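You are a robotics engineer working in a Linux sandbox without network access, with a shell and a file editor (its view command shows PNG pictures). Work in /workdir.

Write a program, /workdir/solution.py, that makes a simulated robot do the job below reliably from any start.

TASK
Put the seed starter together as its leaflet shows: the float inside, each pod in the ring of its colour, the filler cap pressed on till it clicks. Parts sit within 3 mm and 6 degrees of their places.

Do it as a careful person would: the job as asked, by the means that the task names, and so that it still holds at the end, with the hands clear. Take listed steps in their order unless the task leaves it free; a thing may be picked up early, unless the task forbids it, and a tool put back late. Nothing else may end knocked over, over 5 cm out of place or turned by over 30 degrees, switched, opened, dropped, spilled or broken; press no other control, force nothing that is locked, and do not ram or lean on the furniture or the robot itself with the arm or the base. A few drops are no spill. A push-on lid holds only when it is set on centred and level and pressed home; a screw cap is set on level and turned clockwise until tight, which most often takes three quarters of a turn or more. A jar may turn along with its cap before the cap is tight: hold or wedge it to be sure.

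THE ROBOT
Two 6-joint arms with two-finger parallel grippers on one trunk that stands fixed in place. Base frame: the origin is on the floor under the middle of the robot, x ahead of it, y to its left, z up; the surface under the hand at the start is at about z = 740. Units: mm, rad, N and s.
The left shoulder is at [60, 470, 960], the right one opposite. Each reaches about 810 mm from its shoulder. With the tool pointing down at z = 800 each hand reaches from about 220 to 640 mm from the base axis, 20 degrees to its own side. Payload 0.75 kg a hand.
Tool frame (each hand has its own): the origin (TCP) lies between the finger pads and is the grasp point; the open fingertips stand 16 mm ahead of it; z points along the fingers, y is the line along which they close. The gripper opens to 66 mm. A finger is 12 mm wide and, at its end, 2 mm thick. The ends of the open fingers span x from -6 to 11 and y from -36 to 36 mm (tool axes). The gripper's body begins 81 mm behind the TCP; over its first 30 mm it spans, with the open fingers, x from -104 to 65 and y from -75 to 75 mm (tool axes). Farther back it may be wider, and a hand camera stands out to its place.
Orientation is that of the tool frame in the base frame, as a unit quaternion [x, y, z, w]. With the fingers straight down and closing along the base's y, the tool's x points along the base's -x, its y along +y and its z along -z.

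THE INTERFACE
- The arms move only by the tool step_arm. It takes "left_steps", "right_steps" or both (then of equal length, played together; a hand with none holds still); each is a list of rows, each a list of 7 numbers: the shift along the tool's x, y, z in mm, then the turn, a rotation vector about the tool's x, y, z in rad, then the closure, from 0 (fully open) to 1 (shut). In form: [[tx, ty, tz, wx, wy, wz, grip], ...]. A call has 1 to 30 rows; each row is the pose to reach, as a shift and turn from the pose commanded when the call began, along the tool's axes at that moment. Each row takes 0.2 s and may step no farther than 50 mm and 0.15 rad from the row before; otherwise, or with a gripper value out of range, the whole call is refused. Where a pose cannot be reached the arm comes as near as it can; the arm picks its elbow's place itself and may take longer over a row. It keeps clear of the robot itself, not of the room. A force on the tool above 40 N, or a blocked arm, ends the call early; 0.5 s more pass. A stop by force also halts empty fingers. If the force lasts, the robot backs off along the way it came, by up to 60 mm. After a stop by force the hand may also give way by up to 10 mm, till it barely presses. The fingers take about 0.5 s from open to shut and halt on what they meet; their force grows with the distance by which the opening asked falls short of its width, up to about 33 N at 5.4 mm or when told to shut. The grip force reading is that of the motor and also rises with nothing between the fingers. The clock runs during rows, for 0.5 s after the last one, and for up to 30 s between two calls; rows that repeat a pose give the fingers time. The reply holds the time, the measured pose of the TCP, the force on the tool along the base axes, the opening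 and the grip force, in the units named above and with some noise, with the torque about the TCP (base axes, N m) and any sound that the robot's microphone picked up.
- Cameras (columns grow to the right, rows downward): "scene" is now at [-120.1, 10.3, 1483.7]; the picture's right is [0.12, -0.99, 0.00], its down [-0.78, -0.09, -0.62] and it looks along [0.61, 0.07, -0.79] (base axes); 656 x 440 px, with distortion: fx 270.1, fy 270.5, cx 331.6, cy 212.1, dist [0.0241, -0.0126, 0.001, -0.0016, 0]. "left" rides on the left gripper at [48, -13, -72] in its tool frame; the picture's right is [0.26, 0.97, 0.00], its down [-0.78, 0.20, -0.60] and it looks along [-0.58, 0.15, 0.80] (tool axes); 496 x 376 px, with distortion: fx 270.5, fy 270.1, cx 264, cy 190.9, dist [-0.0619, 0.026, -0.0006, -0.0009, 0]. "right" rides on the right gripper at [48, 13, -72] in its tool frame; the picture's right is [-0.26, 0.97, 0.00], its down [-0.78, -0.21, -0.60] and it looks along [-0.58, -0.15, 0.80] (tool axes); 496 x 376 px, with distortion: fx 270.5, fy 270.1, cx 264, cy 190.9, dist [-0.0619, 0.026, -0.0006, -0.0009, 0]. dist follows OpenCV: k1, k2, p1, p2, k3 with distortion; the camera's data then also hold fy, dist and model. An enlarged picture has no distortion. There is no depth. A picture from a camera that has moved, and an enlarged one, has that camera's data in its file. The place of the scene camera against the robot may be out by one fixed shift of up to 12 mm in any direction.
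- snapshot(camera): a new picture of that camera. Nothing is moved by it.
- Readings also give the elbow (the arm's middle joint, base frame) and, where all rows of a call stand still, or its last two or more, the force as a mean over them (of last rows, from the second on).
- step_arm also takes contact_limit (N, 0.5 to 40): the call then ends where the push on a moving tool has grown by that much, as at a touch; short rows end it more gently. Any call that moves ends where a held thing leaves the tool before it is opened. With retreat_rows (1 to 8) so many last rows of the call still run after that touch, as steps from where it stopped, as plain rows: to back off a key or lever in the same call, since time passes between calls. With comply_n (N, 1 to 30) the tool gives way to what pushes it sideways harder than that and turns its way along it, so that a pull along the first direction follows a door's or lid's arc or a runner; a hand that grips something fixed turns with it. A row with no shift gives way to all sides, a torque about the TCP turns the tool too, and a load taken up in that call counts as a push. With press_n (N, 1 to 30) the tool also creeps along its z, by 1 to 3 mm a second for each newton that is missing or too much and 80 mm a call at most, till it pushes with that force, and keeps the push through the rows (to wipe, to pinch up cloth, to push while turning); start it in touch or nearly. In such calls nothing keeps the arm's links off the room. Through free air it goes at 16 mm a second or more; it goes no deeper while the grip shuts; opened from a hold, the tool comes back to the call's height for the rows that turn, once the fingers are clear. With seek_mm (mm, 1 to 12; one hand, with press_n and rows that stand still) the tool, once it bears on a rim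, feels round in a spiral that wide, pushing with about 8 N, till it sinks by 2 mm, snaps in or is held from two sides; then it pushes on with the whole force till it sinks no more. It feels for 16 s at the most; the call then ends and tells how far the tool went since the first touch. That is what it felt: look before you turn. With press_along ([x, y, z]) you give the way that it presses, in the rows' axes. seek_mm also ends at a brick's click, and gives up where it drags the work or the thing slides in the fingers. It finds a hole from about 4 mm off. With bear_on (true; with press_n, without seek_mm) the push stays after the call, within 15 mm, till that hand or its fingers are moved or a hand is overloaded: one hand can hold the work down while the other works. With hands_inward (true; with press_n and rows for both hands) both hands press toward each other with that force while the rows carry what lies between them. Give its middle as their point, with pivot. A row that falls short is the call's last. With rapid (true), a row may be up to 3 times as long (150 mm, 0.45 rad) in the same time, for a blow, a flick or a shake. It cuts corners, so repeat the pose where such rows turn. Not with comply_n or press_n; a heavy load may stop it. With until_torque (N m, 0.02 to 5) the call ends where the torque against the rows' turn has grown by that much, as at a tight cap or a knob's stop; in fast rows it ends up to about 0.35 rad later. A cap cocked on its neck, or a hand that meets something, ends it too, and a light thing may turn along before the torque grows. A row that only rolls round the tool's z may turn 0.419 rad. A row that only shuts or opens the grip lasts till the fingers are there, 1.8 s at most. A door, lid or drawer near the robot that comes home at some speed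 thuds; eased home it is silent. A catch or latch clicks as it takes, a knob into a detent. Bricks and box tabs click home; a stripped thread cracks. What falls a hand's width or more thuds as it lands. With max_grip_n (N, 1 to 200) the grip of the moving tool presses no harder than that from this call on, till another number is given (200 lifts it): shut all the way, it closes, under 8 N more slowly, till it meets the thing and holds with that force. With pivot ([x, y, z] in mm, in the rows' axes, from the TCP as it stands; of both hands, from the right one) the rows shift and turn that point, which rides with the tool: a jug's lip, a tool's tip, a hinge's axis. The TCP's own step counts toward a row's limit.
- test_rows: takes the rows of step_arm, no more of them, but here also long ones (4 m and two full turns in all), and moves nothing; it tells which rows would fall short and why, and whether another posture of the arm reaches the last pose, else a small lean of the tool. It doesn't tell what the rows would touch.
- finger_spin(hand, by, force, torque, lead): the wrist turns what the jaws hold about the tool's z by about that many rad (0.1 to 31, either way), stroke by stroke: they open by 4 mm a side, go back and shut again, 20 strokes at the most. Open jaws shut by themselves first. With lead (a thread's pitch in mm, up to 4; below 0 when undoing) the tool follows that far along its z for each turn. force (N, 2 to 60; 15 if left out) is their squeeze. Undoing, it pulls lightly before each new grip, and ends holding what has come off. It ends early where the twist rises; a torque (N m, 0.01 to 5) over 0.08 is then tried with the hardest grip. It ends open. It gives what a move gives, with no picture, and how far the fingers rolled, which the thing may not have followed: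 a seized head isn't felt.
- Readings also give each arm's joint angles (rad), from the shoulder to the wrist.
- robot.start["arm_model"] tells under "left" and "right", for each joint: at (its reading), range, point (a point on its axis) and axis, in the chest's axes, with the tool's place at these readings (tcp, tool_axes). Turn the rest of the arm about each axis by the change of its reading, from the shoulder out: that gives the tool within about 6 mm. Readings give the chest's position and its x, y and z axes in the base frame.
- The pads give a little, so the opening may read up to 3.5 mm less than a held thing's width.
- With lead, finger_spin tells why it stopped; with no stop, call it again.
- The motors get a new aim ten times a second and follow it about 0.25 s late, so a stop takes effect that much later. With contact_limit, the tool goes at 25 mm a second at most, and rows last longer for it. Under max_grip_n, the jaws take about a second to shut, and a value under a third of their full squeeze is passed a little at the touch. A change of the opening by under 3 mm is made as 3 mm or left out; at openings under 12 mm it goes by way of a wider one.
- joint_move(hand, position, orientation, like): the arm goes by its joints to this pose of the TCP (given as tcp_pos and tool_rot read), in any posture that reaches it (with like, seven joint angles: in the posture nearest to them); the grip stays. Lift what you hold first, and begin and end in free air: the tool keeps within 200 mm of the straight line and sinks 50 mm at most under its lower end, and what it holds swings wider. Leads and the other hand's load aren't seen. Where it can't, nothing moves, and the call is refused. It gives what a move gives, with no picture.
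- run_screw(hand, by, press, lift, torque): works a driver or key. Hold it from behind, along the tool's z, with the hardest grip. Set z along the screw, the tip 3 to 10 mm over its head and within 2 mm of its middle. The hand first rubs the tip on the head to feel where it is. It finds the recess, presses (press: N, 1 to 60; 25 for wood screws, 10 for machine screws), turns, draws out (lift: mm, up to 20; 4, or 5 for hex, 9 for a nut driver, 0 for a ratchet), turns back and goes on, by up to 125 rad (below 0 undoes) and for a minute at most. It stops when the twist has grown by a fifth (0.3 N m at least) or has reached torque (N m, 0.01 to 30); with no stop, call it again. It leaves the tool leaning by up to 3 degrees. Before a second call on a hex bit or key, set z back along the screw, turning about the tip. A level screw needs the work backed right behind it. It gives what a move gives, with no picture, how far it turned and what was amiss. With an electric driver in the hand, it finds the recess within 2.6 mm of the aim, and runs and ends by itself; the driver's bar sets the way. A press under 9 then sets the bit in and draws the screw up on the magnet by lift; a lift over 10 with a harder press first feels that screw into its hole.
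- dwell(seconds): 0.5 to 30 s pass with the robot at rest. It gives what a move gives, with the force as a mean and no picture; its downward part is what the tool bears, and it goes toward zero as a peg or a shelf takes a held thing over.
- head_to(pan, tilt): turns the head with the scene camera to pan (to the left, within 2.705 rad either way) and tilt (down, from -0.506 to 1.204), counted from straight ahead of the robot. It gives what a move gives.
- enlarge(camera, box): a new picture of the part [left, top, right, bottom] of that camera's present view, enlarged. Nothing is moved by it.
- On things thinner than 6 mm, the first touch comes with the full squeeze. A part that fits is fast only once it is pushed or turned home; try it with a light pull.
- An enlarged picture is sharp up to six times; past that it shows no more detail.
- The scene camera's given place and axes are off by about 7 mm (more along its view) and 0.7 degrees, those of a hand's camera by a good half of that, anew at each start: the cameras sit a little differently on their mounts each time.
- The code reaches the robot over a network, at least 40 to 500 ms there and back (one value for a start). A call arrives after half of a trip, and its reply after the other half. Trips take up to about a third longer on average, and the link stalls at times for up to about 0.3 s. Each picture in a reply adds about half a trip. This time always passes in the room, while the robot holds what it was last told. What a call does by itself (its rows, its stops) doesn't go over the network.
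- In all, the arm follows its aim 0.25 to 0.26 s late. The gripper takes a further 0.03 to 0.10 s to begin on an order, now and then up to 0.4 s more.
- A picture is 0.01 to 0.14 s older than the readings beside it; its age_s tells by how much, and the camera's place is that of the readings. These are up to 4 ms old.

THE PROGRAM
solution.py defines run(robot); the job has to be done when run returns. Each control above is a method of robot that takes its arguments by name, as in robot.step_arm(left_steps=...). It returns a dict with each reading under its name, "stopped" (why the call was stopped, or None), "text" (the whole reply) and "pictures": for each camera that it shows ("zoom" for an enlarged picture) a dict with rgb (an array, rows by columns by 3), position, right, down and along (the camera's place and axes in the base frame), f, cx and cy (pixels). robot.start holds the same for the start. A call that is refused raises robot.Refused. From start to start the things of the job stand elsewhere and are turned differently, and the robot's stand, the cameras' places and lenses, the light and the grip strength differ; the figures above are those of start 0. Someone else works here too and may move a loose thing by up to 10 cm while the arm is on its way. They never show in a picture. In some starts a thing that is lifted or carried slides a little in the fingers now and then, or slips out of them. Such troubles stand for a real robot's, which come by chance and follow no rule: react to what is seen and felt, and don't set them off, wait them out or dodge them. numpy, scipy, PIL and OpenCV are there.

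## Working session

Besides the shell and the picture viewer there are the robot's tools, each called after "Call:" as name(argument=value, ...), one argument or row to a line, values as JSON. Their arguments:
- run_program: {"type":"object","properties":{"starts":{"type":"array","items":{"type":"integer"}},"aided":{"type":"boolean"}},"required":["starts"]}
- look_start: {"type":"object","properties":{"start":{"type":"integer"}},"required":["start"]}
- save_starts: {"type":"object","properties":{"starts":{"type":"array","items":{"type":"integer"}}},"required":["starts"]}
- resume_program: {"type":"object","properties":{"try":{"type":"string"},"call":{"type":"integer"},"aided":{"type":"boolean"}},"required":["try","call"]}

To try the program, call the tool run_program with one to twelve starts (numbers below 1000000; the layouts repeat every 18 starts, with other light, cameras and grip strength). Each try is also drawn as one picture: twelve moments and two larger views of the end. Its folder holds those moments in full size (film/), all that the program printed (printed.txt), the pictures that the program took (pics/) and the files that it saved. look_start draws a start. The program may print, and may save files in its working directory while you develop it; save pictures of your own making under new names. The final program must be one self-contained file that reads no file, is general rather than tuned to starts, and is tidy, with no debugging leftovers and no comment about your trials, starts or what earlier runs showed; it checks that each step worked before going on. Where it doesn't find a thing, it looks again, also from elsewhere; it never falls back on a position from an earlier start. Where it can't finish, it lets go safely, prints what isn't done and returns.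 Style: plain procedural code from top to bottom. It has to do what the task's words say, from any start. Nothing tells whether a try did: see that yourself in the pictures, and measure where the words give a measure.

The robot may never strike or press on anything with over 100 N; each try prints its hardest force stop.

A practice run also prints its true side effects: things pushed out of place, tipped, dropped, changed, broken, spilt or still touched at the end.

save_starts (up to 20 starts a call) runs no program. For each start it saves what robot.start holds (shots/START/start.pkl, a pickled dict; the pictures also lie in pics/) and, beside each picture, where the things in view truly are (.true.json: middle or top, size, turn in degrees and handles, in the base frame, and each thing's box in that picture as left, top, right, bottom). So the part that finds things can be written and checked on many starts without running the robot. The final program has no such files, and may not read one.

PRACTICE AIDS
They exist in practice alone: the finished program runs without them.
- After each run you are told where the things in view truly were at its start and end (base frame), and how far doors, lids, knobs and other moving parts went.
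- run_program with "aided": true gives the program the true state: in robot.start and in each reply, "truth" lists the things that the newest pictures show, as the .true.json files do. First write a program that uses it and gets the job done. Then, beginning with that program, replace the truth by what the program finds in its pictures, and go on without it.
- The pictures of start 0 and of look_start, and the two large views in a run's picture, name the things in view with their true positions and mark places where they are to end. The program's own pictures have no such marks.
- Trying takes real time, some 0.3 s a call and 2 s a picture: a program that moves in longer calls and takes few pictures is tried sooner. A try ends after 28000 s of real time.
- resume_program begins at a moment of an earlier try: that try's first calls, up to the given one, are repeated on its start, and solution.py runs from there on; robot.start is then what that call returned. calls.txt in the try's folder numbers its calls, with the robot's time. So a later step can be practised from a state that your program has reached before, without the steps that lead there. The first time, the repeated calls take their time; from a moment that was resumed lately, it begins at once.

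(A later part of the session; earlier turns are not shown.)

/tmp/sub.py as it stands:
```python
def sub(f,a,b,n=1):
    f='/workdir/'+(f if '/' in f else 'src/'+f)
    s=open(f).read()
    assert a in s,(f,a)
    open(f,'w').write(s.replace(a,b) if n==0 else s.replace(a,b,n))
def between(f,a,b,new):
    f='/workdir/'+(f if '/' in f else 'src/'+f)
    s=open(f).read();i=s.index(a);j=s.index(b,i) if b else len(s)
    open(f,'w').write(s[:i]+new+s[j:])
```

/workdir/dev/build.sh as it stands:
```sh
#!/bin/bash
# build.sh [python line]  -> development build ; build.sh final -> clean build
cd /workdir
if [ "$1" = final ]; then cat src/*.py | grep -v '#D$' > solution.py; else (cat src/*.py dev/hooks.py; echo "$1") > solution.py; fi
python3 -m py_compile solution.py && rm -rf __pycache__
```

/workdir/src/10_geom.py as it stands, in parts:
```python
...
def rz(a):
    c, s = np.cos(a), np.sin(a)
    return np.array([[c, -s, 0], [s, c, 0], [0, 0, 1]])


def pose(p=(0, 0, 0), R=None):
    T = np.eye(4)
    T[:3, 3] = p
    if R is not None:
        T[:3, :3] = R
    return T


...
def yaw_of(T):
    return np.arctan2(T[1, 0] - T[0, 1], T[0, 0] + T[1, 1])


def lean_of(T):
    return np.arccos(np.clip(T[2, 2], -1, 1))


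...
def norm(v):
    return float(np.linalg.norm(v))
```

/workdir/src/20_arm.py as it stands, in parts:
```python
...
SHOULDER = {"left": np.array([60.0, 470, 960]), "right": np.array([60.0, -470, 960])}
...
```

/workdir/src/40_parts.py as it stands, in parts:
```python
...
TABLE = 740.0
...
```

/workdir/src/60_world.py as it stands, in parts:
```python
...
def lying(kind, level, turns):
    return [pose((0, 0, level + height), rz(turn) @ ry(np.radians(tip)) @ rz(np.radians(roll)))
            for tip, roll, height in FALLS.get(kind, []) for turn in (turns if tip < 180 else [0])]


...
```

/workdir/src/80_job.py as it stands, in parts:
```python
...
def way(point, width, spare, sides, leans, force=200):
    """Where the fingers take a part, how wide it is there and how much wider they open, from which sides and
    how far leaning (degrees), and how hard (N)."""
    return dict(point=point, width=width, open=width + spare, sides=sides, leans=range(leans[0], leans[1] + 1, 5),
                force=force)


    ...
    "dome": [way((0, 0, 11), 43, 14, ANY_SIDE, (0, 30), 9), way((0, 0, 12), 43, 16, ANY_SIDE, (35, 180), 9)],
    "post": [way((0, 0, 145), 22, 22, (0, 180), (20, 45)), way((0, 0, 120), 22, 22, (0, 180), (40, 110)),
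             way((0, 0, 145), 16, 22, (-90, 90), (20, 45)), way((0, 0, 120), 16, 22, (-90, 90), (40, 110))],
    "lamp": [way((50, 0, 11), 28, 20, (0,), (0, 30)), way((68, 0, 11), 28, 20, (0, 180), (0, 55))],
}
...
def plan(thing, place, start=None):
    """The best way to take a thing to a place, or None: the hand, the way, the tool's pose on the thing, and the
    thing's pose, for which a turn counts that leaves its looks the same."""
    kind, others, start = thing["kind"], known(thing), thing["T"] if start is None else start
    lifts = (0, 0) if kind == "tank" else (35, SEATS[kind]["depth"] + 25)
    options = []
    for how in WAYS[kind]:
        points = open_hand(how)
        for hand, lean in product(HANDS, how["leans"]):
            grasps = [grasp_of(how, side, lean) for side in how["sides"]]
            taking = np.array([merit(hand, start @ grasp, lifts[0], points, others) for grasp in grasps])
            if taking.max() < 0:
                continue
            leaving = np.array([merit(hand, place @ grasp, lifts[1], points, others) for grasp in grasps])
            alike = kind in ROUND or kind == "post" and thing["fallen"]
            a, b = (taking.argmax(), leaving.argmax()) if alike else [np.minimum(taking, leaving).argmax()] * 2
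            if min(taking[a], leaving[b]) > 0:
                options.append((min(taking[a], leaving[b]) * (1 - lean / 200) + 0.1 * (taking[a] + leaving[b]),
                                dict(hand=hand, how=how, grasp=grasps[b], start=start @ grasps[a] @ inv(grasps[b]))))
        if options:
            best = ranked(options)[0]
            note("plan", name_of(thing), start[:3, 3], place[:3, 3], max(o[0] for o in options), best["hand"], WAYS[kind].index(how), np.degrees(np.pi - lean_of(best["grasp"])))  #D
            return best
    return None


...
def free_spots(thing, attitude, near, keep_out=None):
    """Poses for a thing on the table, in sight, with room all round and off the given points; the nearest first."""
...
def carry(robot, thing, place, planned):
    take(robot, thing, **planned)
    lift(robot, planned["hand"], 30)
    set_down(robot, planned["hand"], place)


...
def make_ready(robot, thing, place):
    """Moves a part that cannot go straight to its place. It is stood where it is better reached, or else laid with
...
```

```bash
cd /workdir; python3 - <<'E'
exec(open('/tmp/sub.py').read())
between('80_job.py','def make_ready','WORKPLACE = ','''def make_ready(robot, thing, place):
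    """Moves a part that cannot go straight to its place. It is stood where it is better reached, or else laid
    crosswise before a shoulder, so that it can be stood up next. Tells whether it could."""
    kind = thing["kind"]
    shoulders = sorted(SHOULDER.values(), key=lambda shoulder: norm(shoulder - thing["T"][:3, 3]))
    for upright, shoulder in product((False,) if kind == "post" else (True, False), shoulders):
        handy = shoulder * (0, 0.75, 0) + (470, 0, 0)
        crosswise = lying(kind, TABLE, np.arctan2(*(shoulder - handy)[1::-1]) + np.array([1.4, -1.4]))
        for attitude in [pose((0, 0, TABLE), rz(yaw_of(place)))] if upright else crosswise:
            for spot in islice(free_spots(thing, attitude, handy), 0, 40 if lean_of(attitude) < 3 else 0, 10):
                onward = place if upright or kind == "post" else pose((*spot[:2, 3], TABLE))
                planned = plan(thing, spot)
                if planned and plan(thing, onward, spot):
                    carry(robot, thing, spot, planned)
                    return True
    return False


''')
E
(timeout 550 python3 /tmp/t7.py 1 post,float 8 > /tmp/o1 &  timeout 550 python3 /tmp/t7.py 2 dome,pod 8 > /tmp/o2; wait); cat /tmp/o1 /tmp/o2
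```

```text
post [ 479. -149.  751.] [-0.97 -0.24  0.  ] room 43
   CARRY to [ 449. -258.  751.] [ 0.11 -0.99  0.  ] right
   SEAT right 3 50 1s
post [ 459. -165.  748.] [0.29 0.96 0.  ] room 47
   CARRY to [ 449. -259.  748.] [ 0.11 -0.99  0.  ] right
   SEAT right 1 55 0s
post [674. -76. 748.] [-0.19  0.98  0.  ] room 68
   STUCK 3s
post [ 542. -364.  748.] [-0.16 -0.99  0.  ] room 20
   SEAT right 1 55 0s
post [ 572. -122.  748.] [0.92 0.38 0.  ] room 15
   STUCK 3s
post [ 437. -446.  751.] [ 0.32 -0.95  0.  ] room 136
   SEAT right 3 50 0s
post [ 465. -390.  748.] [-0.19 -0.98  0.  ] room 98
   SEAT right 1 55 0s
post [622. -75. 751.] [-0.64 -0.77  0.  ] room 6
   SEAT right 3 55 0s
float [ 525. -104.  756.] [ 0.58  0.81 -0.1 ] room 59
   CARRY to [ 456. -342.  756.] [ 0.11 -0.99 -0.1 ] right
   CARRY to [ 460. -360.  740.] [0. 0. 1.] right
   SEAT right 0 5 10s
float [ 444. -131.  756.] [ 0.11 -0.99 -0.1 ] room 23
   CARRY to [ 460. -360.  740.] [0. 0. 1.] right
   SEAT right 0 5 4s
float [ 509. -116.  756.] [-0.57 -0.82 -0.1 ] room 24
   CARRY to [ 460. -360.  740.] [0. 0. 1.] right
   SEAT right 0 5 4s
float [ 457. -449.  756.] [ 0.04  0.99 -0.1 ] room 36
   CARRY to [ 460. -360.  740.] [0. 0. 1.] right
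   SEAT right 0 5 4s
float [ 493. -303.  756.] [ 0.69  0.72 -0.1 ] room 10
   CARRY to [ 456. -342.  756.] [ 0.11 -0.99 -0.1 ] right
   CARRY to [ 460. -360.  740.] [0. 0. 1.] right
   SEAT right 0 5 13s
float [ 517. -234.  756.] [-0.51 -0.85 -0.1 ] room 3
   STUCK 21s
float [ 490. -434.  756.] [-0.94  0.32 -0.1 ] room 30
   CARRY to [ 460. -360.  740.] [0. 0. 1.] right
   SEAT right 0 5 4s
float [553. -72. 756.] [-0.38  0.92 -0.1 ] room 66
   CARRY to [ 456. -342.  756.] [ 0.11 -0.99 -0.1 ] right
   CARRY to [ 460. -360.  740.] [0. 0. 1.] right
   SEAT right 0 5 10s
dome [ 624. -441.  761.] [-0.07  1.    0.  ] room 3
   CARRY to [ 459. -348.  761.] [ 0.11 -0.99  0.  ] right
   SEAT right 1 45 8s
dome [ 510. -199.  761.] [0.59 0.81 0.  ] room 34
   CARRY to [ 459. -348.  761.] [ 0.11 -0.99  0.  ] right
   SEAT right 1 45 10s
dome [ 436. -335.  770.] [ 0.  0. -1.] room 117
   CARRY to [ 459. -348.  761.] [ 0.11 -0.99  0.  ] right
   SEAT right 1 45 12s
dome [ 521. -189.  770.] [ 0.  0. -1.] room 33
   CARRY to [ 459. -348.  761.] [ 0.11 -0.99  0.  ] right
   SEAT right 1 45 12s
dome [ 441. -109.  761.] [0.78 0.62 0.  ] room 14
   CARRY to [ 459. -348.  761.] [ 0.11 -0.99  0.  ] right
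   SEAT right 1 45 11s
dome [ 558. -118.  770.] [ 0.  0. -1.] room 16
   CARRY to [ 459. -348.  761.] [ 0.11 -0.99  0.  ] right
   SEAT right 1 45 9s
dome [ 445. -438.  761.] [-0.99 -0.14  0.  ] room 133
   CARRY to [ 459. -348.  761.] [ 0.11 -0.99  0.  ] right
   SEAT right 1 45 9s
dome [ 517. -103.  770.] [ 0.  0. -1.] room 55
   CARRY to [ 459. -348.  761.] [ 0.11 -0.99  0.  ] right
   SEAT right 1 45 11s
pod [496. -71. 754.] [ 0.5  -0.85  0.17] room 34
   CARRY to [ 460. -380.  740.] [0. 0. 1.] right
   SEAT right 0 35 3s
pod [ 432. -404.  754.] [0.33 0.93 0.17] room 32
   SEAT right 0 40 0s
pod [ 414. -472.  754.] [-0.78 -0.6   0.17] room 92
   SEAT right 1 45 1s
pod [ 410. -291.  754.] [ 0.49 -0.86  0.17] room 14
   SEAT right 0 35 0s
pod [ 566. -268.  754.] [-0.98  0.07  0.17] room 8
   SEAT right 1 45 1s
pod [532. -75. 754.] [-0.73 -0.66  0.17] room 48
   SEAT right 1 45 1s
pod [469. -91. 754.] [0.95 0.26 0.17] room 57
   CARRY to [ 436. -339.  754.] [ 0.11 -0.98  0.17] right
   SEAT right 0 35 8s
pod [ 628. -434.  754.] [0.98 0.06 0.17] room 3
   CARRY to [ 436. -339.  754.] [ 0.11 -0.98  0.17] right
   SEAT right 0 35 6s
```

```bash
cd /workdir; python3 - <<'E'
exec(open('/tmp/sub.py').read())
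sub('80_job.py','''    "post": [way((0, 0, 145), 22, 22, (0, 180), (20, 45)), way((0, 0, 120), 22, 22, (0, 180), (40, 110)),
             way((0, 0, 145), 16, 22, (-90, 90), (20, 45)), way((0, 0, 120), 16, 22, (-90, 90), (40, 110))],
''','''    "post": [way((0, 0, height), width, 22, sides, leans) for width, sides in ((22, (0, 180)), (16, (-90, 90)))
             for height, leans in ((145, (20, 45)), (120, (40, 130)), (50, (70, 130)))],
''')
E
(timeout 550 python3 /tmp/t7.py 1 post 8 > /tmp/o1 &  timeout 550 python3 /tmp/t7.py 2 post 10 > /tmp/o2; wait); cat /tmp/o1 /tmp/o2; dev/build.sh; rm -rf /tmp/src_023; cp -r src /tmp/src_023
```

```text
post [ 479. -149.  751.] [-0.97 -0.24  0.  ] room 43
   CARRY to [ 449. -258.  751.] [ 0.11 -0.99  0.  ] right
   SEAT right 4 50 2s
post [ 459. -165.  748.] [0.29 0.96 0.  ] room 47
   CARRY to [ 449. -259.  748.] [ 0.11 -0.99  0.  ] right
   SEAT right 1 55 0s
post [674. -76. 748.] [-0.19  0.98  0.  ] room 68
   STUCK 4s
post [ 542. -364.  748.] [-0.16 -0.99  0.  ] room 20
   SEAT right 1 55 0s
post [ 572. -122.  748.] [0.92 0.38 0.  ] room 15
   STUCK 4s
post [ 437. -446.  751.] [ 0.32 -0.95  0.  ] room 136
   SEAT right 4 50 0s
post [ 465. -390.  748.] [-0.19 -0.98  0.  ] room 98
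   SEAT right 1 55 0s
post [622. -75. 751.] [-0.64 -0.77  0.  ] room 6
   SEAT right 4 55 0s
post [ 510. -199.  748.] [0.59 0.81 0.  ] room 15
   CARRY to [ 449. -259.  748.] [ 0.11 -0.99  0.  ] right
   SEAT right 1 55 0s
post [ 436. -335.  751.] [-0.78  0.63  0.  ] room 80
   CARRY to [ 449. -258.  751.] [ 0.11 -0.99  0.  ] right
   SEAT right 4 50 2s
post [ 441. -109.  748.] [0.78 0.62 0.  ] room 20
   CARRY to [ 449. -259.  748.] [ 0.11 -0.99  0.  ] right
   SEAT right 1 55 0s
post [ 445. -438.  748.] [-0.99 -0.14  0.  ] room 133
   STUCK 4s
post [ 517. -103.  751.] [0.97 0.24 0.  ] room 50
   CARRY to [ 449. -258.  751.] [ 0.11 -0.99  0.  ] right
   SEAT right 4 50 1s
post [ 502. -398.  748.] [-0.84 -0.55  0.  ] room 66
   SEAT right 1 65 0s
post [ 434. -226.  751.] [0.47 0.88 0.  ] room 63
   CARRY to [ 449. -258.  751.] [ 0.11 -0.99  0.  ] right
   SEAT right 4 50 2s
post [ 527. -219.  748.] [-0.95  0.31  0.  ] room 30
   CARRY to [ 449. -259.  748.] [ 0.11 -0.99  0.  ] right
   SEAT right 1 55 0s
post [532. -75. 751.] [-0.74 -0.67  0.  ] room 43
   STUCK 4s
post [ 383. -132.  748.] [1.   0.08 0.  ] room 6
   CARRY to [ 449. -259.  748.] [ 0.11 -0.99  0.  ] right
   SEAT right 1 55 0s
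```

```bash
cd /workdir; python3 - <<'E'
exec(open('/tmp/sub.py').read())
sub('80_job.py','''(50, (70, 130)))],''','''(50, (70, 130)), (100, (-120, -60)))],''')
sub('80_job.py','''* (1 - lean / 200)''','''* (1 - abs(lean) / 200)''')
E
(timeout 550 python3 /tmp/t7.py 1 post 8 > /tmp/o1 &  timeout 550 python3 /tmp/t7.py 2 post 10 > /tmp/o2; wait); cat /tmp/o1 /tmp/o2 | grep -B1 STUCK; dev/build.sh; rm -rf /tmp/src_023; cp -r src /tmp/src_023
```

```text
post [674. -76. 748.] [-0.19  0.98  0.  ] room 68
   STUCK 4s
--
post [ 572. -122.  748.] [0.92 0.38 0.  ] room 15
   STUCK 4s
```

Call:
run_program(
  starts=[27,35,40,41,42,43,44,45,46,47],
)

```text
start 27: the program ran to its end; ended at 1274 s after 889 calls; force stops 1, the hardest at 40 N; side effects: none; picture: runs/023_start27/film.png
truly, at the start (base frame, mm): seed starter tank middle [584.0, 16.0, 782.0], turned -90.0 degrees; level float middle [510.0, -440.0, 790.0], turned -86.0 degrees; grow deck middle [488.0, 351.0, 754.0], turned -92.0 degrees; red seed pod middle [658.0, -277.0, 785.0], turned -92.0 degrees; pod dome middle [407.0, -87.0, 755.0], turned -120.0 degrees; blue seed pod middle [588.0, -343.0, 785.0], turned -92.0 degrees; pod dome middle [336.0, -261.0, 755.0], turned -93.0 degrees; yellow seed pod middle [660.0, -209.0, 785.0], turned -92.0 degrees; pod dome middle [400.0, -333.0, 755.0], turned -66.0 degrees; yellow seed pod middle [590.0, -275.0, 785.0], turned -92.0 degrees; pod dome middle [458.0, -184.0, 755.0], turned -118.0 degrees; red seed pod middle [592.0, -207.0, 785.0], turned -92.0 degrees; pod dome middle [490.0, -271.0, 755.0], turned -93.0 degrees; blue seed pod middle [656.0, -345.0, 785.0], turned -92.0 degrees; pod dome middle [500.0, -336.0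, 755.0], turned -75.0 degrees; lamp post middle [640.0, -409.0, 847.0], turned -92.0 degrees
truly, at the end (base frame, mm): seed starter tank middle [342.0, 28.0, 782.0], turned -88.0 degrees; level float middle [367.0, -71.0, 798.0], turned 135.0 degrees; grow deck middle [322.0, 27.0, 831.0], turned -88.0 degrees; red seed pod middle [279.0, 62.0, 816.0], turned -66.0 degrees; pod dome middle [361.0, 65.0, 852.0], turned 27.0 degrees; blue seed pod middle [362.0, 66.0, 816.0], turned -66.0 degrees; pod dome middle [360.0, 130.0, 851.0], turned -1.0 degrees; yellow seed pod middle [365.0, 0.0, 815.0], turned -108.0 degrees; pod dome middle [276.0, 128.0, 851.0], turned 56.0 degrees; yellow seed pod middle [276.0, 128.0, 815.0], turned -57.0 degrees; pod dome middle [281.0, -4.0, 852.0], turned -67.0 degrees; red seed pod middle [360.0, 131.0, 815.0], turned -100.0 degrees; pod dome middle [365.0, 0.0, 851.0], turned -133.0 degrees; blue seed pod middle [281.0, -4.0, 816.0], turned -81.0 degrees; pod dome middle [279.0, 62.0, 852.0], turned -108.0 degrees; lamp post middle [680.0, -417.0, 847.0], turned -81.0 degrees
Setback: no deck can be taken to its place
Setback: the right arm was stopped: stopped in row 1 (right hand): the force on the tool passed its limit at 40 N (the readings are from after the stop); the commanded pose is now the measured one
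Setback: no post can be taken to its place
Setback: no post can be taken to its place
Setback: no post can be taken to its place
Setback: no post can be taken to its place
Setback: no post can be taken to its place
Setback: no post can be taken to its place
Setback: the post has to be taken in another way
Setback: the right hand is held up by something
Setback: no post can be taken to its place
Setback: no post can be taken to its place
Setback: no post can be taken to its place
Setback: no post can be taken to its place
Setback: no post can be taken to its place
Setback: the post has to be taken in another way
Setback: the fingers missed the post
Setback: no post can be taken to its place
Setback: no post can be taken to its place
Setback: no post can be taken to its place
Setback: no post can be taken to its place
Setback: no post can be taken to its place
Setback: no post can be taken to its place
Setback: no post can be taken to its place
Setback: no post can be taken to its place
Setback: no post can be taken to its place
Setback: no post can be taken to its place
Setback: no post can be taken to its place
Setback: no post can be taken to its place
Setback: no post can be taken to its place
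Setback: no post can be taken to its place
Setback: no post can be taken to its place
Setback: no post can be taken to its place
Not done: post, lamp

start 35: the program ran to its end; ended at 968 s after 720 calls; force stops 0; side effects: none; picture: runs/023_start35/film.png
truly, at the start (base frame, mm): seed starter tank middle [528.0, 16.0, 782.0], turned -95.0 degrees; level float middle [507.0, -451.0, 790.0], turned -77.0 degrees; grow deck middle [382.0, 343.0, 754.0], turned -92.0 degrees; red seed pod middle [666.0, -293.0, 785.0], turned -90.0 degrees; pod dome middle [347.0, -62.0, 755.0], turned -81.0 degrees; blue seed pod middle [598.0, -361.0, 785.0], turned -90.0 degrees; pod dome middle [390.0, -200.0, 755.0], turned -98.0 degrees; yellow seed pod middle [667.0, -225.0, 785.0], turned -90.0 degrees; pod dome middle [453.0, -330.0, 755.0], turned -82.0 degrees; yellow seed pod middle [598.0, -293.0, 785.0], turned -90.0 degrees; pod dome middle [507.0, -176.0, 755.0], turned -86.0 degrees; red seed pod middle [599.0, -225.0, 785.0], turned -90.0 degrees; pod dome middle [519.0, -250.0, 755.0], turned -65.0 degrees; blue seed pod middle [666.0, -361.0, 785.0], turned -90.0 degrees; pod dome middle [518.0, -352.0, 755.0], turned -88.0 degrees; lamp post middle [651.0, -425.0, 847.0], turned -90.0 degrees
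truly, at the end (base frame, mm): seed starter tank middle [339.0, 19.0, 782.0], turned -88.0 degrees; level float middle [363.0, -81.0, 798.0], turned 147.0 degrees; grow deck middle [319.0, 17.0, 831.0], turned -88.0 degrees; red seed pod middle [275.0, 53.0, 816.0], turned -48.0 degrees; pod dome middle [274.0, 119.0, 851.0], turned -128.0 degrees; blue seed pod middle [359.0, 55.0, 816.0], turned -67.0 degrees; pod dome middle [359.0, 54.0, 852.0], turned -146.0 degrees; yellow seed pod middle [361.0, -10.0, 815.0], turned -107.0 degrees; pod dome middle [357.0, 122.0, 851.0], turned 30.0 degrees; yellow seed pod middle [273.0, 118.0, 815.0], turned -36.0 degrees; pod dome middle [277.0, -13.0, 852.0], turned -84.0 degrees; red seed pod middle [357.0, 122.0, 815.0], turned -28.0 degrees; pod dome middle [362.0, -10.0, 851.0], turned -103.0 degrees; blue seed pod middle [278.0, -13.0, 816.0], turned -83.0 degrees; pod dome middle [276.0, 53.0, 852.0], turned -6.0 degrees; lamp post middle [422.0, 21.0, 883.0], turned -88.0 degrees
Setback: no post can be taken to its place
Setback: no post can be taken to its place
Setback: no post can be taken to its place
Done.

start 40: the program ran to its end; ended at 967 s after 810 calls; force stops 0; side effects: none; picture: runs/023_start40/film.png
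truly, at the start (base frame, mm): seed starter tank middle [497.0, 13.0, 782.0], turned -87.0 degrees; level float middle [532.0, -433.0, 790.0], turned -97.0 degrees; grow deck middle [466.0, 345.0, 754.0], turned -78.0 degrees; red seed pod middle [667.0, -302.0, 785.0], turned -92.0 degrees; pod dome middle [391.0, -197.0, 755.0], turned -81.0 degrees; blue seed pod middle [597.0, -368.0, 785.0], turned -92.0 degrees; pod dome middle [456.0, -213.0, 755.0], turned -89.0 degrees; yellow seed pod middle [669.0, -234.0, 785.0], turned -92.0 degrees; pod dome middle [414.0, -329.0, 755.0], turned -62.0 degrees; yellow seed pod middle [599.0, -300.0, 785.0], turned -92.0 degrees; pod dome middle [520.0, -184.0, 755.0], turned -95.0 degrees; red seed pod middle [601.0, -232.0, 785.0], turned -92.0 degrees; pod dome middle [519.0, -252.0, 755.0], turned -100.0 degrees; blue seed pod middle [665.0, -370.0, 785.0], turned -92.0 degrees; pod dome middle [515.0, -353.0, 755.0], turned -82.0 degrees; lamp post middle [649.0, -434.0, 847.0], turned -92.0 degrees
truly, at the end (base frame, mm): seed starter tank middle [337.0, 17.0, 782.0], turned -88.0 degrees; level float middle [362.0, -81.0, 798.0], turned 126.0 degrees; grow deck middle [317.0, 15.0, 831.0], turned -88.0 degrees; red seed pod middle [273.0, 51.0, 816.0], turned -59.0 degrees; pod dome middle [272.0, 118.0, 851.0], turned -139.0 degrees; blue seed pod middle [358.0, 55.0, 816.0], turned -68.0 degrees; pod dome middle [274.0, 51.0, 852.0], turned -138.0 degrees; yellow seed pod middle [360.0, -13.0, 815.0], turned 22.0 degrees; pod dome middle [356.0, 120.0, 851.0], turned 51.0 degrees; yellow seed pod middle [271.0, 118.0, 815.0], turned -107.0 degrees; pod dome middle [275.0, -15.0, 852.0], turned -93.0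 degrees; red seed pod middle [355.0, 120.0, 815.0], turned -100.0 degrees; pod dome middle [360.0, -12.0, 851.0], turned -138.0 degrees; blue seed pod middle [276.0, -15.0, 816.0], turned -83.0 degrees; pod dome middle [358.0, 54.0, 852.0], turned -90.0 degrees; lamp post middle [673.0, -435.0, 847.0], turned -85.0 degrees
Setback: no post can be taken to its place
Setback: no post can be taken to its place
Setback: no post can be taken to its place
Setback: no post can be taken to its place
Setback: no post can be taken to its place
Setback: no post can be taken to its place
Setback: no post can be taken to its place
Setback: no post can be taken to its place
Setback: no post can be taken to its place
Setback: no post can be taken to its place
Setback: no post can be taken to its place
Setback: no post can be taken to its place
Setback: no post can be taken to its place
Setback: no post can be taken to its place
Setback: no post can be taken to its place
Setback: no post can be taken to its place
Setback: no post can be taken to its place
Setback: no post can be taken to its place
Setback: no post can be taken to its place
Setback: no post can be taken to its place
Setback: no post can be taken to its place
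Setback: no post can be taken to its place
Setback: no post can be taken to its place
Setback: no post can be taken to its place
Setback: no post can be taken to its place
Setback: no post can be taken to its place
Setback: no post can be taken to its place
Setback: no post can be taken to its place
Setback: no post can be taken to its place
Setback: no post can be taken to its place
Setback: no post can be taken to its place
Setback: no post can be taken to its place
Setback: no post can be taken to its place
Setback: no post can be taken to its place
Not done: post, lamp

start 41: the program ran to its end; ended at 1146 s after 816 calls; force stops 0; side effects: none; picture: runs/023_start41/film.png
truly, at the start (base frame, mm): seed starter tank middle [509.0, 18.0, 782.0], turned -80.0 degrees; level float middle [489.0, -344.0, 790.0], turned -103.0 degrees; grow deck middle [475.0, 383.0, 754.0], turned -84.0 degrees; red seed pod middle [661.0, -284.0, 785.0], turned -88.0 degrees; pod dome middle [428.0, -190.0, 755.0], turned -96.0 degrees; blue seed pod middle [595.0, -355.0, 785.0], turned -88.0 degrees; pod dome middle [449.0, -256.0, 755.0], turned -100.0 degrees; yellow seed pod middle [658.0, -216.0, 785.0], turned -88.0 degrees; pod dome middle [331.0, -339.0, 755.0], turned -63.0 degrees; yellow seed pod middle [593.0, -287.0, 785.0], turned -88.0 degrees; pod dome middle [519.0, -193.0, 755.0], turned -96.0 degrees; red seed pod middle [590.0, -219.0, 785.0], turned -88.0 degrees; pod dome middle [522.0, -268.0, 755.0], turned -96.0 degrees; blue seed pod middle [663.0, -352.0, 785.0], turned -88.0 degrees; pod dome middle [428.0, -323.0, 755.0], turned -76.0 degrees; lamp post middle [652.0, -417.0, 847.0], turned -88.0 degrees
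truly, at the end (base frame, mm): seed starter tank middle [334.0, 18.0, 782.0], turned -88.0 degrees; level float middle [359.0, -80.0, 798.0], turned 99.0 degrees; grow deck middle [314.0, 17.0, 831.0], turned -88.0 degrees; red seed pod middle [271.0, 52.0, 816.0], turned -56.0 degrees; pod dome middle [271.0, 53.0, 852.0], turned -144.0 degrees; blue seed pod middle [354.0, 55.0, 816.0], turned -65.0 degrees; pod dome middle [354.0, 55.0, 852.0], turned -131.0 degrees; yellow seed pod middle [357.0, -11.0, 815.0], turned 14.0 degrees; pod dome middle [352.0, 121.0, 851.0], turned -101.0 degrees; yellow seed pod middle [269.0, 119.0, 815.0], turned -37.0 degrees; pod dome middle [272.0, -14.0, 852.0], turned -105.0 degrees; red seed pod middle [352.0, 121.0, 815.0], turned -98.0 degrees; pod dome middle [357.0, -11.0, 851.0], turned -24.0 degrees; blue seed pod middle [273.0, -14.0, 816.0], turned -83.0 degrees; pod dome middle [269.0, 119.0, 851.0], turned -94.0 degrees; lamp post middle [663.0, -417.0, 847.0], turned -85.0 degrees
Setback: the left hand is held up by something
Setback: no post can be taken to its place
Setback: no post can be taken to its place
Setback: no post can be taken to its place
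Setback: no post can be taken to its place
Setback: no post can be taken to its place
Setback: no post can be taken to its place
Setback: no post can be taken to its place
Setback: no post can be taken to its place
Setback: no post can be taken to its place
Setback: no post can be taken to its place
Setback: no post can be taken to its place
Setback: no post can be taken to its place
Setback: no post can be taken to its place
Setback: no post can be taken to its place
Setback: no post can be taken to its place
Setback: no post can be taken to its place
Setback: no post can be taken to its place
Setback: no post can be taken to its place
Setback: no post can be taken to its place
Setback: no post can be taken to its place
Setback: no post can be taken to its place
Setback: no post can be taken to its place
Setback: no post can be taken to its place
Setback: no post can be taken to its place
Setback: no post can be taken to its place
Setback: no post can be taken to its place
Setback: no post can be taken to its place
Setback: no post can be taken to its place
Setback: no post can be taken to its place
Setback: no post can be taken to its place
Setback: no post can be taken to its place
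Setback: no post can be taken to its place
Setback: no post can be taken to its place
Not done: post, lamp

start 42: the program ran to its end; ended at 1833 s after 982 calls; force stops 0; side effects: none; picture: runs/023_start42/film.png
truly, at the start (base frame, mm): seed starter tank middle [529.0, 25.0, 782.0], turned -89.0 degrees; level float middle [531.0, -279.0, 790.0], turned -77.0 degrees; grow deck middle [430.0, 360.0, 754.0], turned -98.0 degrees; red seed pod middle [667.0, -242.0, 785.0], turned -90.0 degrees; pod dome middle [334.0, -90.0, 755.0], turned -126.0 degrees; blue seed pod middle [599.0, -310.0, 785.0], turned -90.0 degrees; pod dome middle [454.0, -269.0, 755.0], turned -92.0 degrees; yellow seed pod middle [667.0, -174.0, 785.0], turned -90.0 degrees; pod dome middle [351.0, -354.0, 755.0], turned -76.0 degrees; yellow seed pod middle [599.0, -242.0, 785.0], turned -90.0 degrees; pod dome middle [508.0, -193.0, 755.0], turned -109.0 degrees; red seed pod middle [599.0, -174.0, 785.0], turned -90.0 degrees; pod dome middle [389.0, -176.0, 755.0], turned -68.0 degrees; blue seed pod middle [667.0, -310.0, 785.0], turned -90.0 degrees; pod dome middle [520.0, -352.0, 755.0], turned -87.0 degrees; lamp post middle [653.0, -374.0, 847.0], turned -90.0 degrees
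truly, at the end (base frame, mm): seed starter tank middle [327.0, 29.0, 782.0], turned -89.0 degrees; level float middle [351.0, -70.0, 798.0], turned -44.0 degrees; grow deck middle [307.0, 28.0, 831.0], turned -89.0 degrees; red seed pod middle [264.0, 65.0, 816.0], turned -59.0 degrees; pod dome middle [263.0, 130.0, 851.0], turned -176.0 degrees; blue seed pod middle [349.0, 66.0, 816.0], turned -39.0 degrees; pod dome middle [265.0, 65.0, 852.0], turned -109.0 degrees; yellow seed pod middle [349.0, 1.0, 815.0], turned -123.0 degrees; pod dome middle [346.0, 131.0, 851.0], turned 35.0 degrees; yellow seed pod middle [263.0, 130.0, 815.0], turned -49.0 degrees; pod dome middle [266.0, -1.0, 852.0], turned -78.0 degrees; red seed pod middle [346.0, 132.0, 815.0], turned -28.0 degrees; pod dome middle [349.0, 65.0, 852.0], turned -118.0 degrees; blue seed pod middle [265.0, -1.0, 816.0], turned -85.0 degrees; pod dome middle [349.0, 1.0, 851.0], turned -104.0 degrees; lamp post middle [667.0, -376.0, 847.0], turned -88.0 degrees
Setback: the fingers missed the post
Setback: the deck is not where it was
Setback: the left hand's camera does not show the tank as it should
Setback: the left hand's camera does not show the tank as it should
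Setback: the right arm was stopped: stopped in row 6 (right hand): the held thing left the tool; the commanded pose is now the measured one
Setback: the post is not where it was
Setback: the post has to be taken in another way
Setback: the right hand is held up by something
Setback: no post can be taken to its place
Setback: no post can be taken to its place
Setback: no post can be taken to its place
Setback: no post can be taken to its place
Setback: no post can be taken to its place
Setback: no post can be taken to its place
Setback: no post can be taken to its place
Setback: no post can be taken to its place
Setback: no post can be taken to its place
Setback: no post can be taken to its place
Setback: no post can be taken to its place
Setback: no post can be taken to its place
Setback: no post can be taken to its place
Setback: no post can be taken to its place
Setback: no post can be taken to its place
Setback: no post can be taken to its place
Setback: no post can be taken to its place
Setback: no post can be taken to its place
Setback: no post can be taken to its place
Setback: no post can be taken to its place
Setback: no post can be taken to its place
Setback: no post can be taken to its place
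Not done: post, lamp

start 43: the program ran to its end; ended at 2226 s after 1765 calls; force stops 2, the hardest at 56 N; side effects: none; picture: runs/023_start43/film.png
truly, at the start (base frame, mm): seed starter tank middle [539.0, 35.0, 782.0], turned -89.0 degrees; level float middle [498.0, -439.0, 790.0], turned -89.0 degrees; grow deck middle [411.0, 359.0, 754.0], turned -95.0 degrees; red seed pod middle [656.0, -271.0, 785.0], turned -88.0 degrees; pod dome middle [322.0, -133.0, 755.0], turned -73.0 degrees; blue seed pod middle [591.0, -342.0, 785.0], turned -88.0 degrees; pod dome middle [371.0, -282.0, 755.0], turned -63.0 degrees; yellow seed pod middle [653.0, -204.0, 785.0], turned -88.0 degrees; pod dome middle [349.0, -204.0, 755.0], turned -114.0 degrees; yellow seed pod middle [588.0, -274.0, 785.0], turned -88.0 degrees; pod dome middle [505.0, -166.0, 755.0], turned -84.0 degrees; red seed pod middle [585.0, -206.0, 785.0], turned -88.0 degrees; pod dome middle [495.0, -258.0, 755.0], turned -67.0 degrees; blue seed pod middle [658.0, -339.0, 785.0], turned -88.0 degrees; pod dome middle [506.0, -344.0, 755.0], turned -93.0 degrees; lamp post middle [647.0, -404.0, 847.0], turned -88.0 degrees
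truly, at the end (base frame, mm): seed starter tank middle [379.0, -136.0, 782.0], turned -111.0 degrees; level float middle [364.0, -237.0, 798.0], turned 79.0 degrees; grow deck middle [361.0, -129.0, 831.0], turned -111.0 degrees; red seed pod middle [335.0, -80.0, 816.0], turned -69.0 degrees; pod dome middle [336.0, -80.0, 852.0], turned -130.0 degrees; blue seed pod middle [414.0, -109.0, 816.0], turned 44.0 degrees; pod dome middle [437.0, -48.0, 851.0], turned -99.0 degrees; yellow seed pod middle [390.0, -172.0, 815.0], turned -29.0 degrees; pod dome middle [359.0, -19.0, 851.0], turned 178.0 degrees; yellow seed pod middle [358.0, -18.0, 815.0], turned -56.0 degrees; pod dome middle [311.0, -142.0, 852.0], turned -109.0 degrees; red seed pod middle [436.0, -47.0, 815.0], turned -9.0 degrees; pod dome middle [389.0, -173.0, 851.0], turned 154.0 degrees; blue seed pod middle [310.0, -142.0, 816.0], turned 3.0 degrees; pod dome middle [415.0, -109.0, 852.0], turned -106.0 degrees; lamp post middle [458.0, -166.0, 883.0], turned -111.0 degrees
Setback: the dome does not go home
Setback: the tank is not where it was
Setback: the dome does not go in
Setback: the dome does not go in
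Setback: the right hand is held up by something
Setback: the dome does not go in
Setback: the right arm was stopped: stopped in row 2 (right hand): the force on the tool passed its limit at 54 N (the readings are from after the stop); the commanded pose is now the measured one
Setback: the right arm was stopped: stopped in row 1 (right hand): the force on the tool passed its limit at 56 N (the readings are from after the stop); the commanded pose is now the measured one
Setback: the dome is not where it was
Setback: the tank is not where it was
Setback: the dome does not go home
Setback: the dome cannot be lined up with its seat
Setback: the dome does not sit right
Setback: the dome does not go home
Setback: the dome does not go in
Setback: the tank cannot be drawn near
Setback: the tank cannot be drawn near
Setback: the tank cannot be drawn near
Setback: the tank cannot be drawn near
Setback: the tank cannot be drawn near
Setback: the tank cannot be drawn near
Setback: the tank cannot be drawn near
Setback: the tank cannot be drawn near
Setback: the tank cannot be drawn near
Setback: the tank cannot be drawn near
Setback: the tank cannot be drawn near
Setback: the tank cannot be drawn near
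Setback: the tank cannot be drawn near
Not done: lamp

start 44: the program ran to its end; ended at 784 s after 674 calls; force stops 0; side effects: none; picture: runs/023_start44/film.png
truly, at the start (base frame, mm): seed starter tank middle [569.0, 34.0, 782.0], turned -95.0 degrees; level float middle [512.0, -439.0, 790.0], turned -94.0 degrees; grow deck middle [434.0, 373.0, 754.0], turned -87.0 degrees; red seed pod middle [663.0, -277.0, 785.0], turned -87.0 degrees; pod dome middle [358.0, -180.0, 755.0], turned -104.0 degrees; blue seed pod middle [599.0, -348.0, 785.0], turned -87.0 degrees; pod dome middle [425.0, -252.0, 755.0], turned -120.0 degrees; yellow seed pod middle [659.0, -209.0, 785.0], turned -87.0 degrees; pod dome middle [342.0, -306.0, 755.0], turned -97.0 degrees; yellow seed pod middle [595.0, -280.0, 785.0], turned -87.0 degrees; pod dome middle [471.0, -165.0, 755.0], turned -59.0 degrees; red seed pod middle [591.0, -213.0, 785.0], turned -87.0 degrees; pod dome middle [509.0, -253.0, 755.0], turned -109.0 degrees; blue seed pod middle [666.0, -345.0, 785.0], turned -87.0 degrees; pod dome middle [445.0, -335.0, 755.0], turned -88.0 degrees; lamp post middle [656.0, -409.0, 847.0], turned -87.0 degrees
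truly, at the end (base frame, mm): seed starter tank middle [327.0, 20.0, 782.0], turned -88.0 degrees; level float middle [351.0, -80.0, 798.0], turned 127.0 degrees; grow deck middle [309.0, 19.0, 831.0], turned -88.0 degrees; red seed pod middle [267.0, 55.0, 816.0], turned -55.0 degrees; pod dome middle [350.0, 57.0, 852.0], turned -153.0 degrees; blue seed pod middle [350.0, 57.0, 816.0], turned 11.0 degrees; pod dome middle [268.0, 54.0, 852.0], turned -26.0 degrees; yellow seed pod middle [351.0, -9.0, 815.0], turned 22.0 degrees; pod dome middle [348.0, 123.0, 851.0], turned -140.0 degrees; yellow seed pod middle [265.0, 121.0, 815.0], turned -39.0 degrees; pod dome middle [268.0, -11.0, 852.0], turned -33.0 degrees; red seed pod middle [348.0, 123.0, 815.0], turned -20.0 degrees; pod dome middle [352.0, -10.0, 851.0], turned -67.0 degrees; blue seed pod middle [268.0, -11.0, 816.0], turned -27.0 degrees; pod dome middle [265.0, 121.0, 851.0], turned -97.0 degrees; lamp post middle [411.0, 22.0, 883.0], turned -88.0 degrees
Setback: the right arm was stopped: stopped in row 4 (right hand): the held thing left the tool; the commanded pose is now the measured one
Done.

start 45: the program ran to its end; ended at 1244 s after 843 calls; force stops 0; side effects: none; picture: runs/023_start45/film.png
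truly, at the start (base frame, mm): seed starter tank middle [584.0, 16.0, 782.0], turned -90.0 degrees; level float middle [510.0, -440.0, 790.0], turned -86.0 degrees; grow deck middle [488.0, 351.0, 754.0], turned -92.0 degrees; red seed pod middle [658.0, -277.0, 785.0], turned -92.0 degrees; pod dome middle [407.0, -86.0, 755.0], turned -120.0 degrees; blue seed pod middle [588.0, -343.0, 785.0], turned -92.0 degrees; pod dome middle [336.0, -261.0, 755.0], turned -93.0 degrees; yellow seed pod middle [660.0, -209.0, 785.0], turned -92.0 degrees; pod dome middle [400.0, -332.0, 755.0], turned -66.0 degrees; yellow seed pod middle [590.0, -275.0, 785.0], turned -92.0 degrees; pod dome middle [458.0, -184.0, 755.0], turned -118.0 degrees; red seed pod middle [592.0, -207.0, 785.0], turned -92.0 degrees; pod dome middle [490.0, -271.0, 755.0], turned -93.0 degrees; blue seed pod middle [656.0, -345.0, 785.0], turned -92.0 degrees; pod dome middle [500.0, -336.0, 755.0], turned -75.0 degrees; lamp post middle [640.0, -409.0, 847.0], turned -92.0 degrees
truly, at the end (base frame, mm): seed starter tank middle [338.0, 14.0, 782.0], turned -88.0 degrees; level float middle [363.0, -85.0, 798.0], turned 106.0 degrees; grow deck middle [319.0, 12.0, 831.0], turned -88.0 degrees; red seed pod middle [275.0, 47.0, 816.0], turned -50.0 degrees; pod dome middle [358.0, 50.0, 852.0], turned 43.0 degrees; blue seed pod middle [359.0, 51.0, 816.0], turned -79.0 degrees; pod dome middle [356.0, 117.0, 851.0], turned -131.0 degrees; yellow seed pod middle [362.0, -15.0, 815.0], turned 11.0 degrees; pod dome middle [272.0, 115.0, 851.0], turned -83.0 degrees; yellow seed pod middle [273.0, 114.0, 815.0], turned -111.0 degrees; pod dome middle [277.0, -18.0, 852.0], turned -34.0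 degrees; red seed pod middle [357.0, 117.0, 815.0], turned -104.0 degrees; pod dome middle [362.0, -15.0, 851.0], turned -131.0 degrees; blue seed pod middle [278.0, -19.0, 816.0], turned -89.0 degrees; pod dome middle [275.0, 47.0, 852.0], turned -90.0 degrees; lamp post middle [661.0, -410.0, 847.0], turned -86.0 degrees
Setback: the right hand's camera does not show the things as it should
Setback: the cap is not where it was
Setback: no post can be taken to its place
Setback: no post can be taken to its place
Setback: no post can be taken to its place
Setback: no post can be taken to its place
Setback: no post can be taken to its place
Setback: no post can be taken to its place
Setback: no post can be taken to its place
Setback: no post can be taken to its place
Setback: no post can be taken to its place
Setback: no post can be taken to its place
Setback: no post can be taken to its place
Setback: no post can be taken to its place
Setback: no post can be taken to its place
Setback: no post can be taken to its place
Setback: no post can be taken to its place
Setback: no post can be taken to its place
Setback: no post can be taken to its place
Setback: no post can be taken to its place
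Setback: no post can be taken to its place
Setback: no post can be taken to its place
Setback: no post can be taken to its place
Setback: no post can be taken to its place
Setback: no post can be taken to its place
Setback: no post can be taken to its place
Setback: no post can be taken to its place
Setback: no post can be taken to its place
Setback: no post can be taken to its place
Setback: no post can be taken to its place
Setback: no post can be taken to its place
Setback: no post can be taken to its place
Setback: no post can be taken to its place
Not done: post, lamp

start 46: the program ran to its end; ended at 808 s after 657 calls; force stops 0; side effects: none; picture: runs/023_start46/film.png
truly, at the start (base frame, mm): seed starter tank middle [511.0, 21.0, 782.0], turned -100.0 degrees; level float middle [439.0, -340.0, 790.0], turned -98.0 degrees; grow deck middle [402.0, 353.0, 754.0], turned -79.0 degrees; red seed pod middle [658.0, -275.0, 785.0], turned -87.0 degrees; pod dome middle [433.0, -196.0, 755.0], turned -103.0 degrees; blue seed pod middle [593.0, -346.0, 785.0], turned -87.0 degrees; pod dome middle [353.0, -268.0, 755.0], turned -62.0 degrees; yellow seed pod middle [655.0, -207.0, 785.0], turned -87.0 degrees; pod dome middle [456.0, -276.0, 755.0], turned -91.0 degrees; yellow seed pod middle [590.0, -278.0, 785.0], turned -87.0 degrees; pod dome middle [504.0, -187.0, 755.0], turned -78.0 degrees; red seed pod middle [587.0, -211.0, 785.0], turned -87.0 degrees; pod dome middle [518.0, -261.0, 755.0], turned -90.0 degrees; blue seed pod middle [661.0, -343.0, 785.0], turned -87.0 degrees; pod dome middle [508.0, -358.0, 755.0], turned -88.0 degrees; lamp post middle [650.0, -408.0, 847.0], turned -87.0 degrees
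truly, at the end (base frame, mm): seed starter tank middle [342.0, 20.0, 782.0], turned -88.0 degrees; level float middle [367.0, -78.0, 798.0], turned -110.0 degrees; grow deck middle [322.0, 19.0, 831.0], turned -88.0 degrees; red seed pod middle [279.0, 54.0, 816.0], turned -49.0 degrees; pod dome middle [280.0, 54.0, 852.0], turned -152.0 degrees; blue seed pod middle [363.0, 57.0, 816.0], turned 11.0 degrees; pod dome middle [362.0, 123.0, 851.0], turned 25.0 degrees; yellow seed pod middle [364.0, -9.0, 815.0], turned -108.0 degrees; pod dome middle [277.0, 121.0, 851.0], turned 21.0 degrees; yellow seed pod middle [277.0, 120.0, 815.0], turned -38.0 degrees; pod dome middle [281.0, -11.0, 852.0], turned -46.0 degrees; red seed pod middle [361.0, 123.0, 815.0], turned -17.0 degrees; pod dome middle [363.0, -10.0, 851.0], turned -40.0 degrees; blue seed pod middle [280.0, -12.0, 816.0], turned -26.0 degrees; pod dome middle [364.0, 57.0, 852.0], turned 18.0 degrees; lamp post middle [425.0, 23.0, 883.0], turned -88.0 degrees
Done.

start 47: the program ran to its end; ended at 2361 s after 898 calls; force stops 0; side effects: none; picture: runs/023_start47/film.png
truly, at the start (base frame, mm): seed starter tank middle [529.0, 19.0, 782.0], turned -83.0 degrees; level float middle [376.0, -407.0, 790.0], turned -115.0 degrees; grow deck middle [421.0, 380.0, 754.0], turned -84.0 degrees; red seed pod middle [660.0, -281.0, 785.0], turned -85.0 degrees; pod dome middle [387.0, -186.0, 755.0], turned -94.0 degrees; blue seed pod middle [598.0, -355.0, 785.0], turned -85.0 degrees; pod dome middle [375.0, -269.0, 755.0], turned -76.0 degrees; yellow seed pod middle [654.0, -213.0, 785.0], turned -85.0 degrees; pod dome middle [457.0, -211.0, 755.0], turned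 -88.0 degrees; yellow seed pod middle [592.0, -287.0, 785.0], turned -85.0 degrees; pod dome middle [518.0, -177.0, 755.0], turned -87.0 degrees; red seed pod middle [587.0, -219.0, 785.0], turned -85.0 degrees; pod dome middle [501.0, -275.0, 755.0], turned -88.0 degrees; blue seed pod middle [666.0, -349.0, 785.0], turned -85.0 degrees; pod dome middle [510.0, -347.0, 755.0], turned -88.0 degrees; lamp post middle [657.0, -414.0, 847.0], turned -85.0 degrees
truly, at the end (base frame, mm): seed starter tank middle [328.0, 22.0, 782.0], turned -88.0 degrees; level float middle [351.0, -78.0, 798.0], turned -32.0 degrees; grow deck middle [308.0, 20.0, 831.0], turned -88.0 degrees; red seed pod middle [264.0, 56.0, 816.0], turned -64.0 degrees; pod dome middle [387.0, -186.0, 755.0], turned -94.0 degrees; blue seed pod middle [348.0, 58.0, 816.0], turned 5.0 degrees; pod dome middle [375.0, -269.0, 755.0], turned -76.0 degrees; yellow seed pod middle [350.0, -8.0, 816.0], turned 28.0 degrees; pod dome middle [457.0, -211.0, 755.0], turned -88.0 degrees; yellow seed pod middle [263.0, 123.0, 816.0], turned -34.0 degrees; pod dome middle [518.0, -177.0, 755.0], turned -87.0 degrees; red seed pod middle [347.0, 124.0, 816.0], turned 6.0 degrees; pod dome middle [501.0, -275.0, 755.0], turned -88.0 degrees; blue seed pod middle [630.0, -382.0, 782.0], turned -91.0 degrees; pod dome middle [510.0, -347.0, 755.0], turned -88.0 degrees; lamp post middle [633.0, -429.0, 847.0], turned -93.0 degrees
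Setback: the right arm was stopped: stopped in row 6 (right hand): the held thing left the tool; the commanded pose is now the measured one
Setback: the right arm was stopped: stopped in row 6 (right hand): the held thing left the tool; the commanded pose is now the measured one
Setback: the blue pod is not where it was
Setback: the blue pod is not where it was
Setback: the blue pod is not where it was
Setback: the blue pod is not where it was
Setback: the blue pod is not where it was
Setback: the blue pod is not where it was
Setback: the blue pod is not where it was
Setback: the blue pod is not where it was
Setback: the blue pod is not where it was
Setback: the blue pod is not where it was
Setback: the blue pod is not where it was
Setback: the blue pod is not where it was
Setback: the blue pod is not where it was
Setback: the blue pod is not where it was
Setback: the blue pod is not where it was
Setback: the blue pod is not where it was
Setback: the blue pod is not where it was
Setback: the blue pod is not where it was
Setback: the blue pod is not where it was
Setback: the blue pod is not where it was
Setback: the blue pod is not where it was
Setback: the blue pod is not where it was
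Setback: the blue pod is not where it was
Setback: the blue pod is not where it was
Setback: the blue pod is not where it was
Setback: the blue pod is not where it was
Setback: the blue pod is not where it was
Setback: the blue pod is not where it was
Setback: the blue pod is not where it was
Setback: the blue pod is not where it was
Setback: the blue pod is not where it was
Setback: the blue pod is not where it was
Setback: the blue pod is not where it was
Setback: the blue pod is not where it was
Setback: the blue pod is not where it was
Setback: the blue pod is not where it was
Setback: the blue pod is not where it was
Setback: the blue pod is not where it was
Setback: the blue pod is not where it was
Not done: blue pod, dome, dome, dome, dome, dome, dome, post, lamp
```

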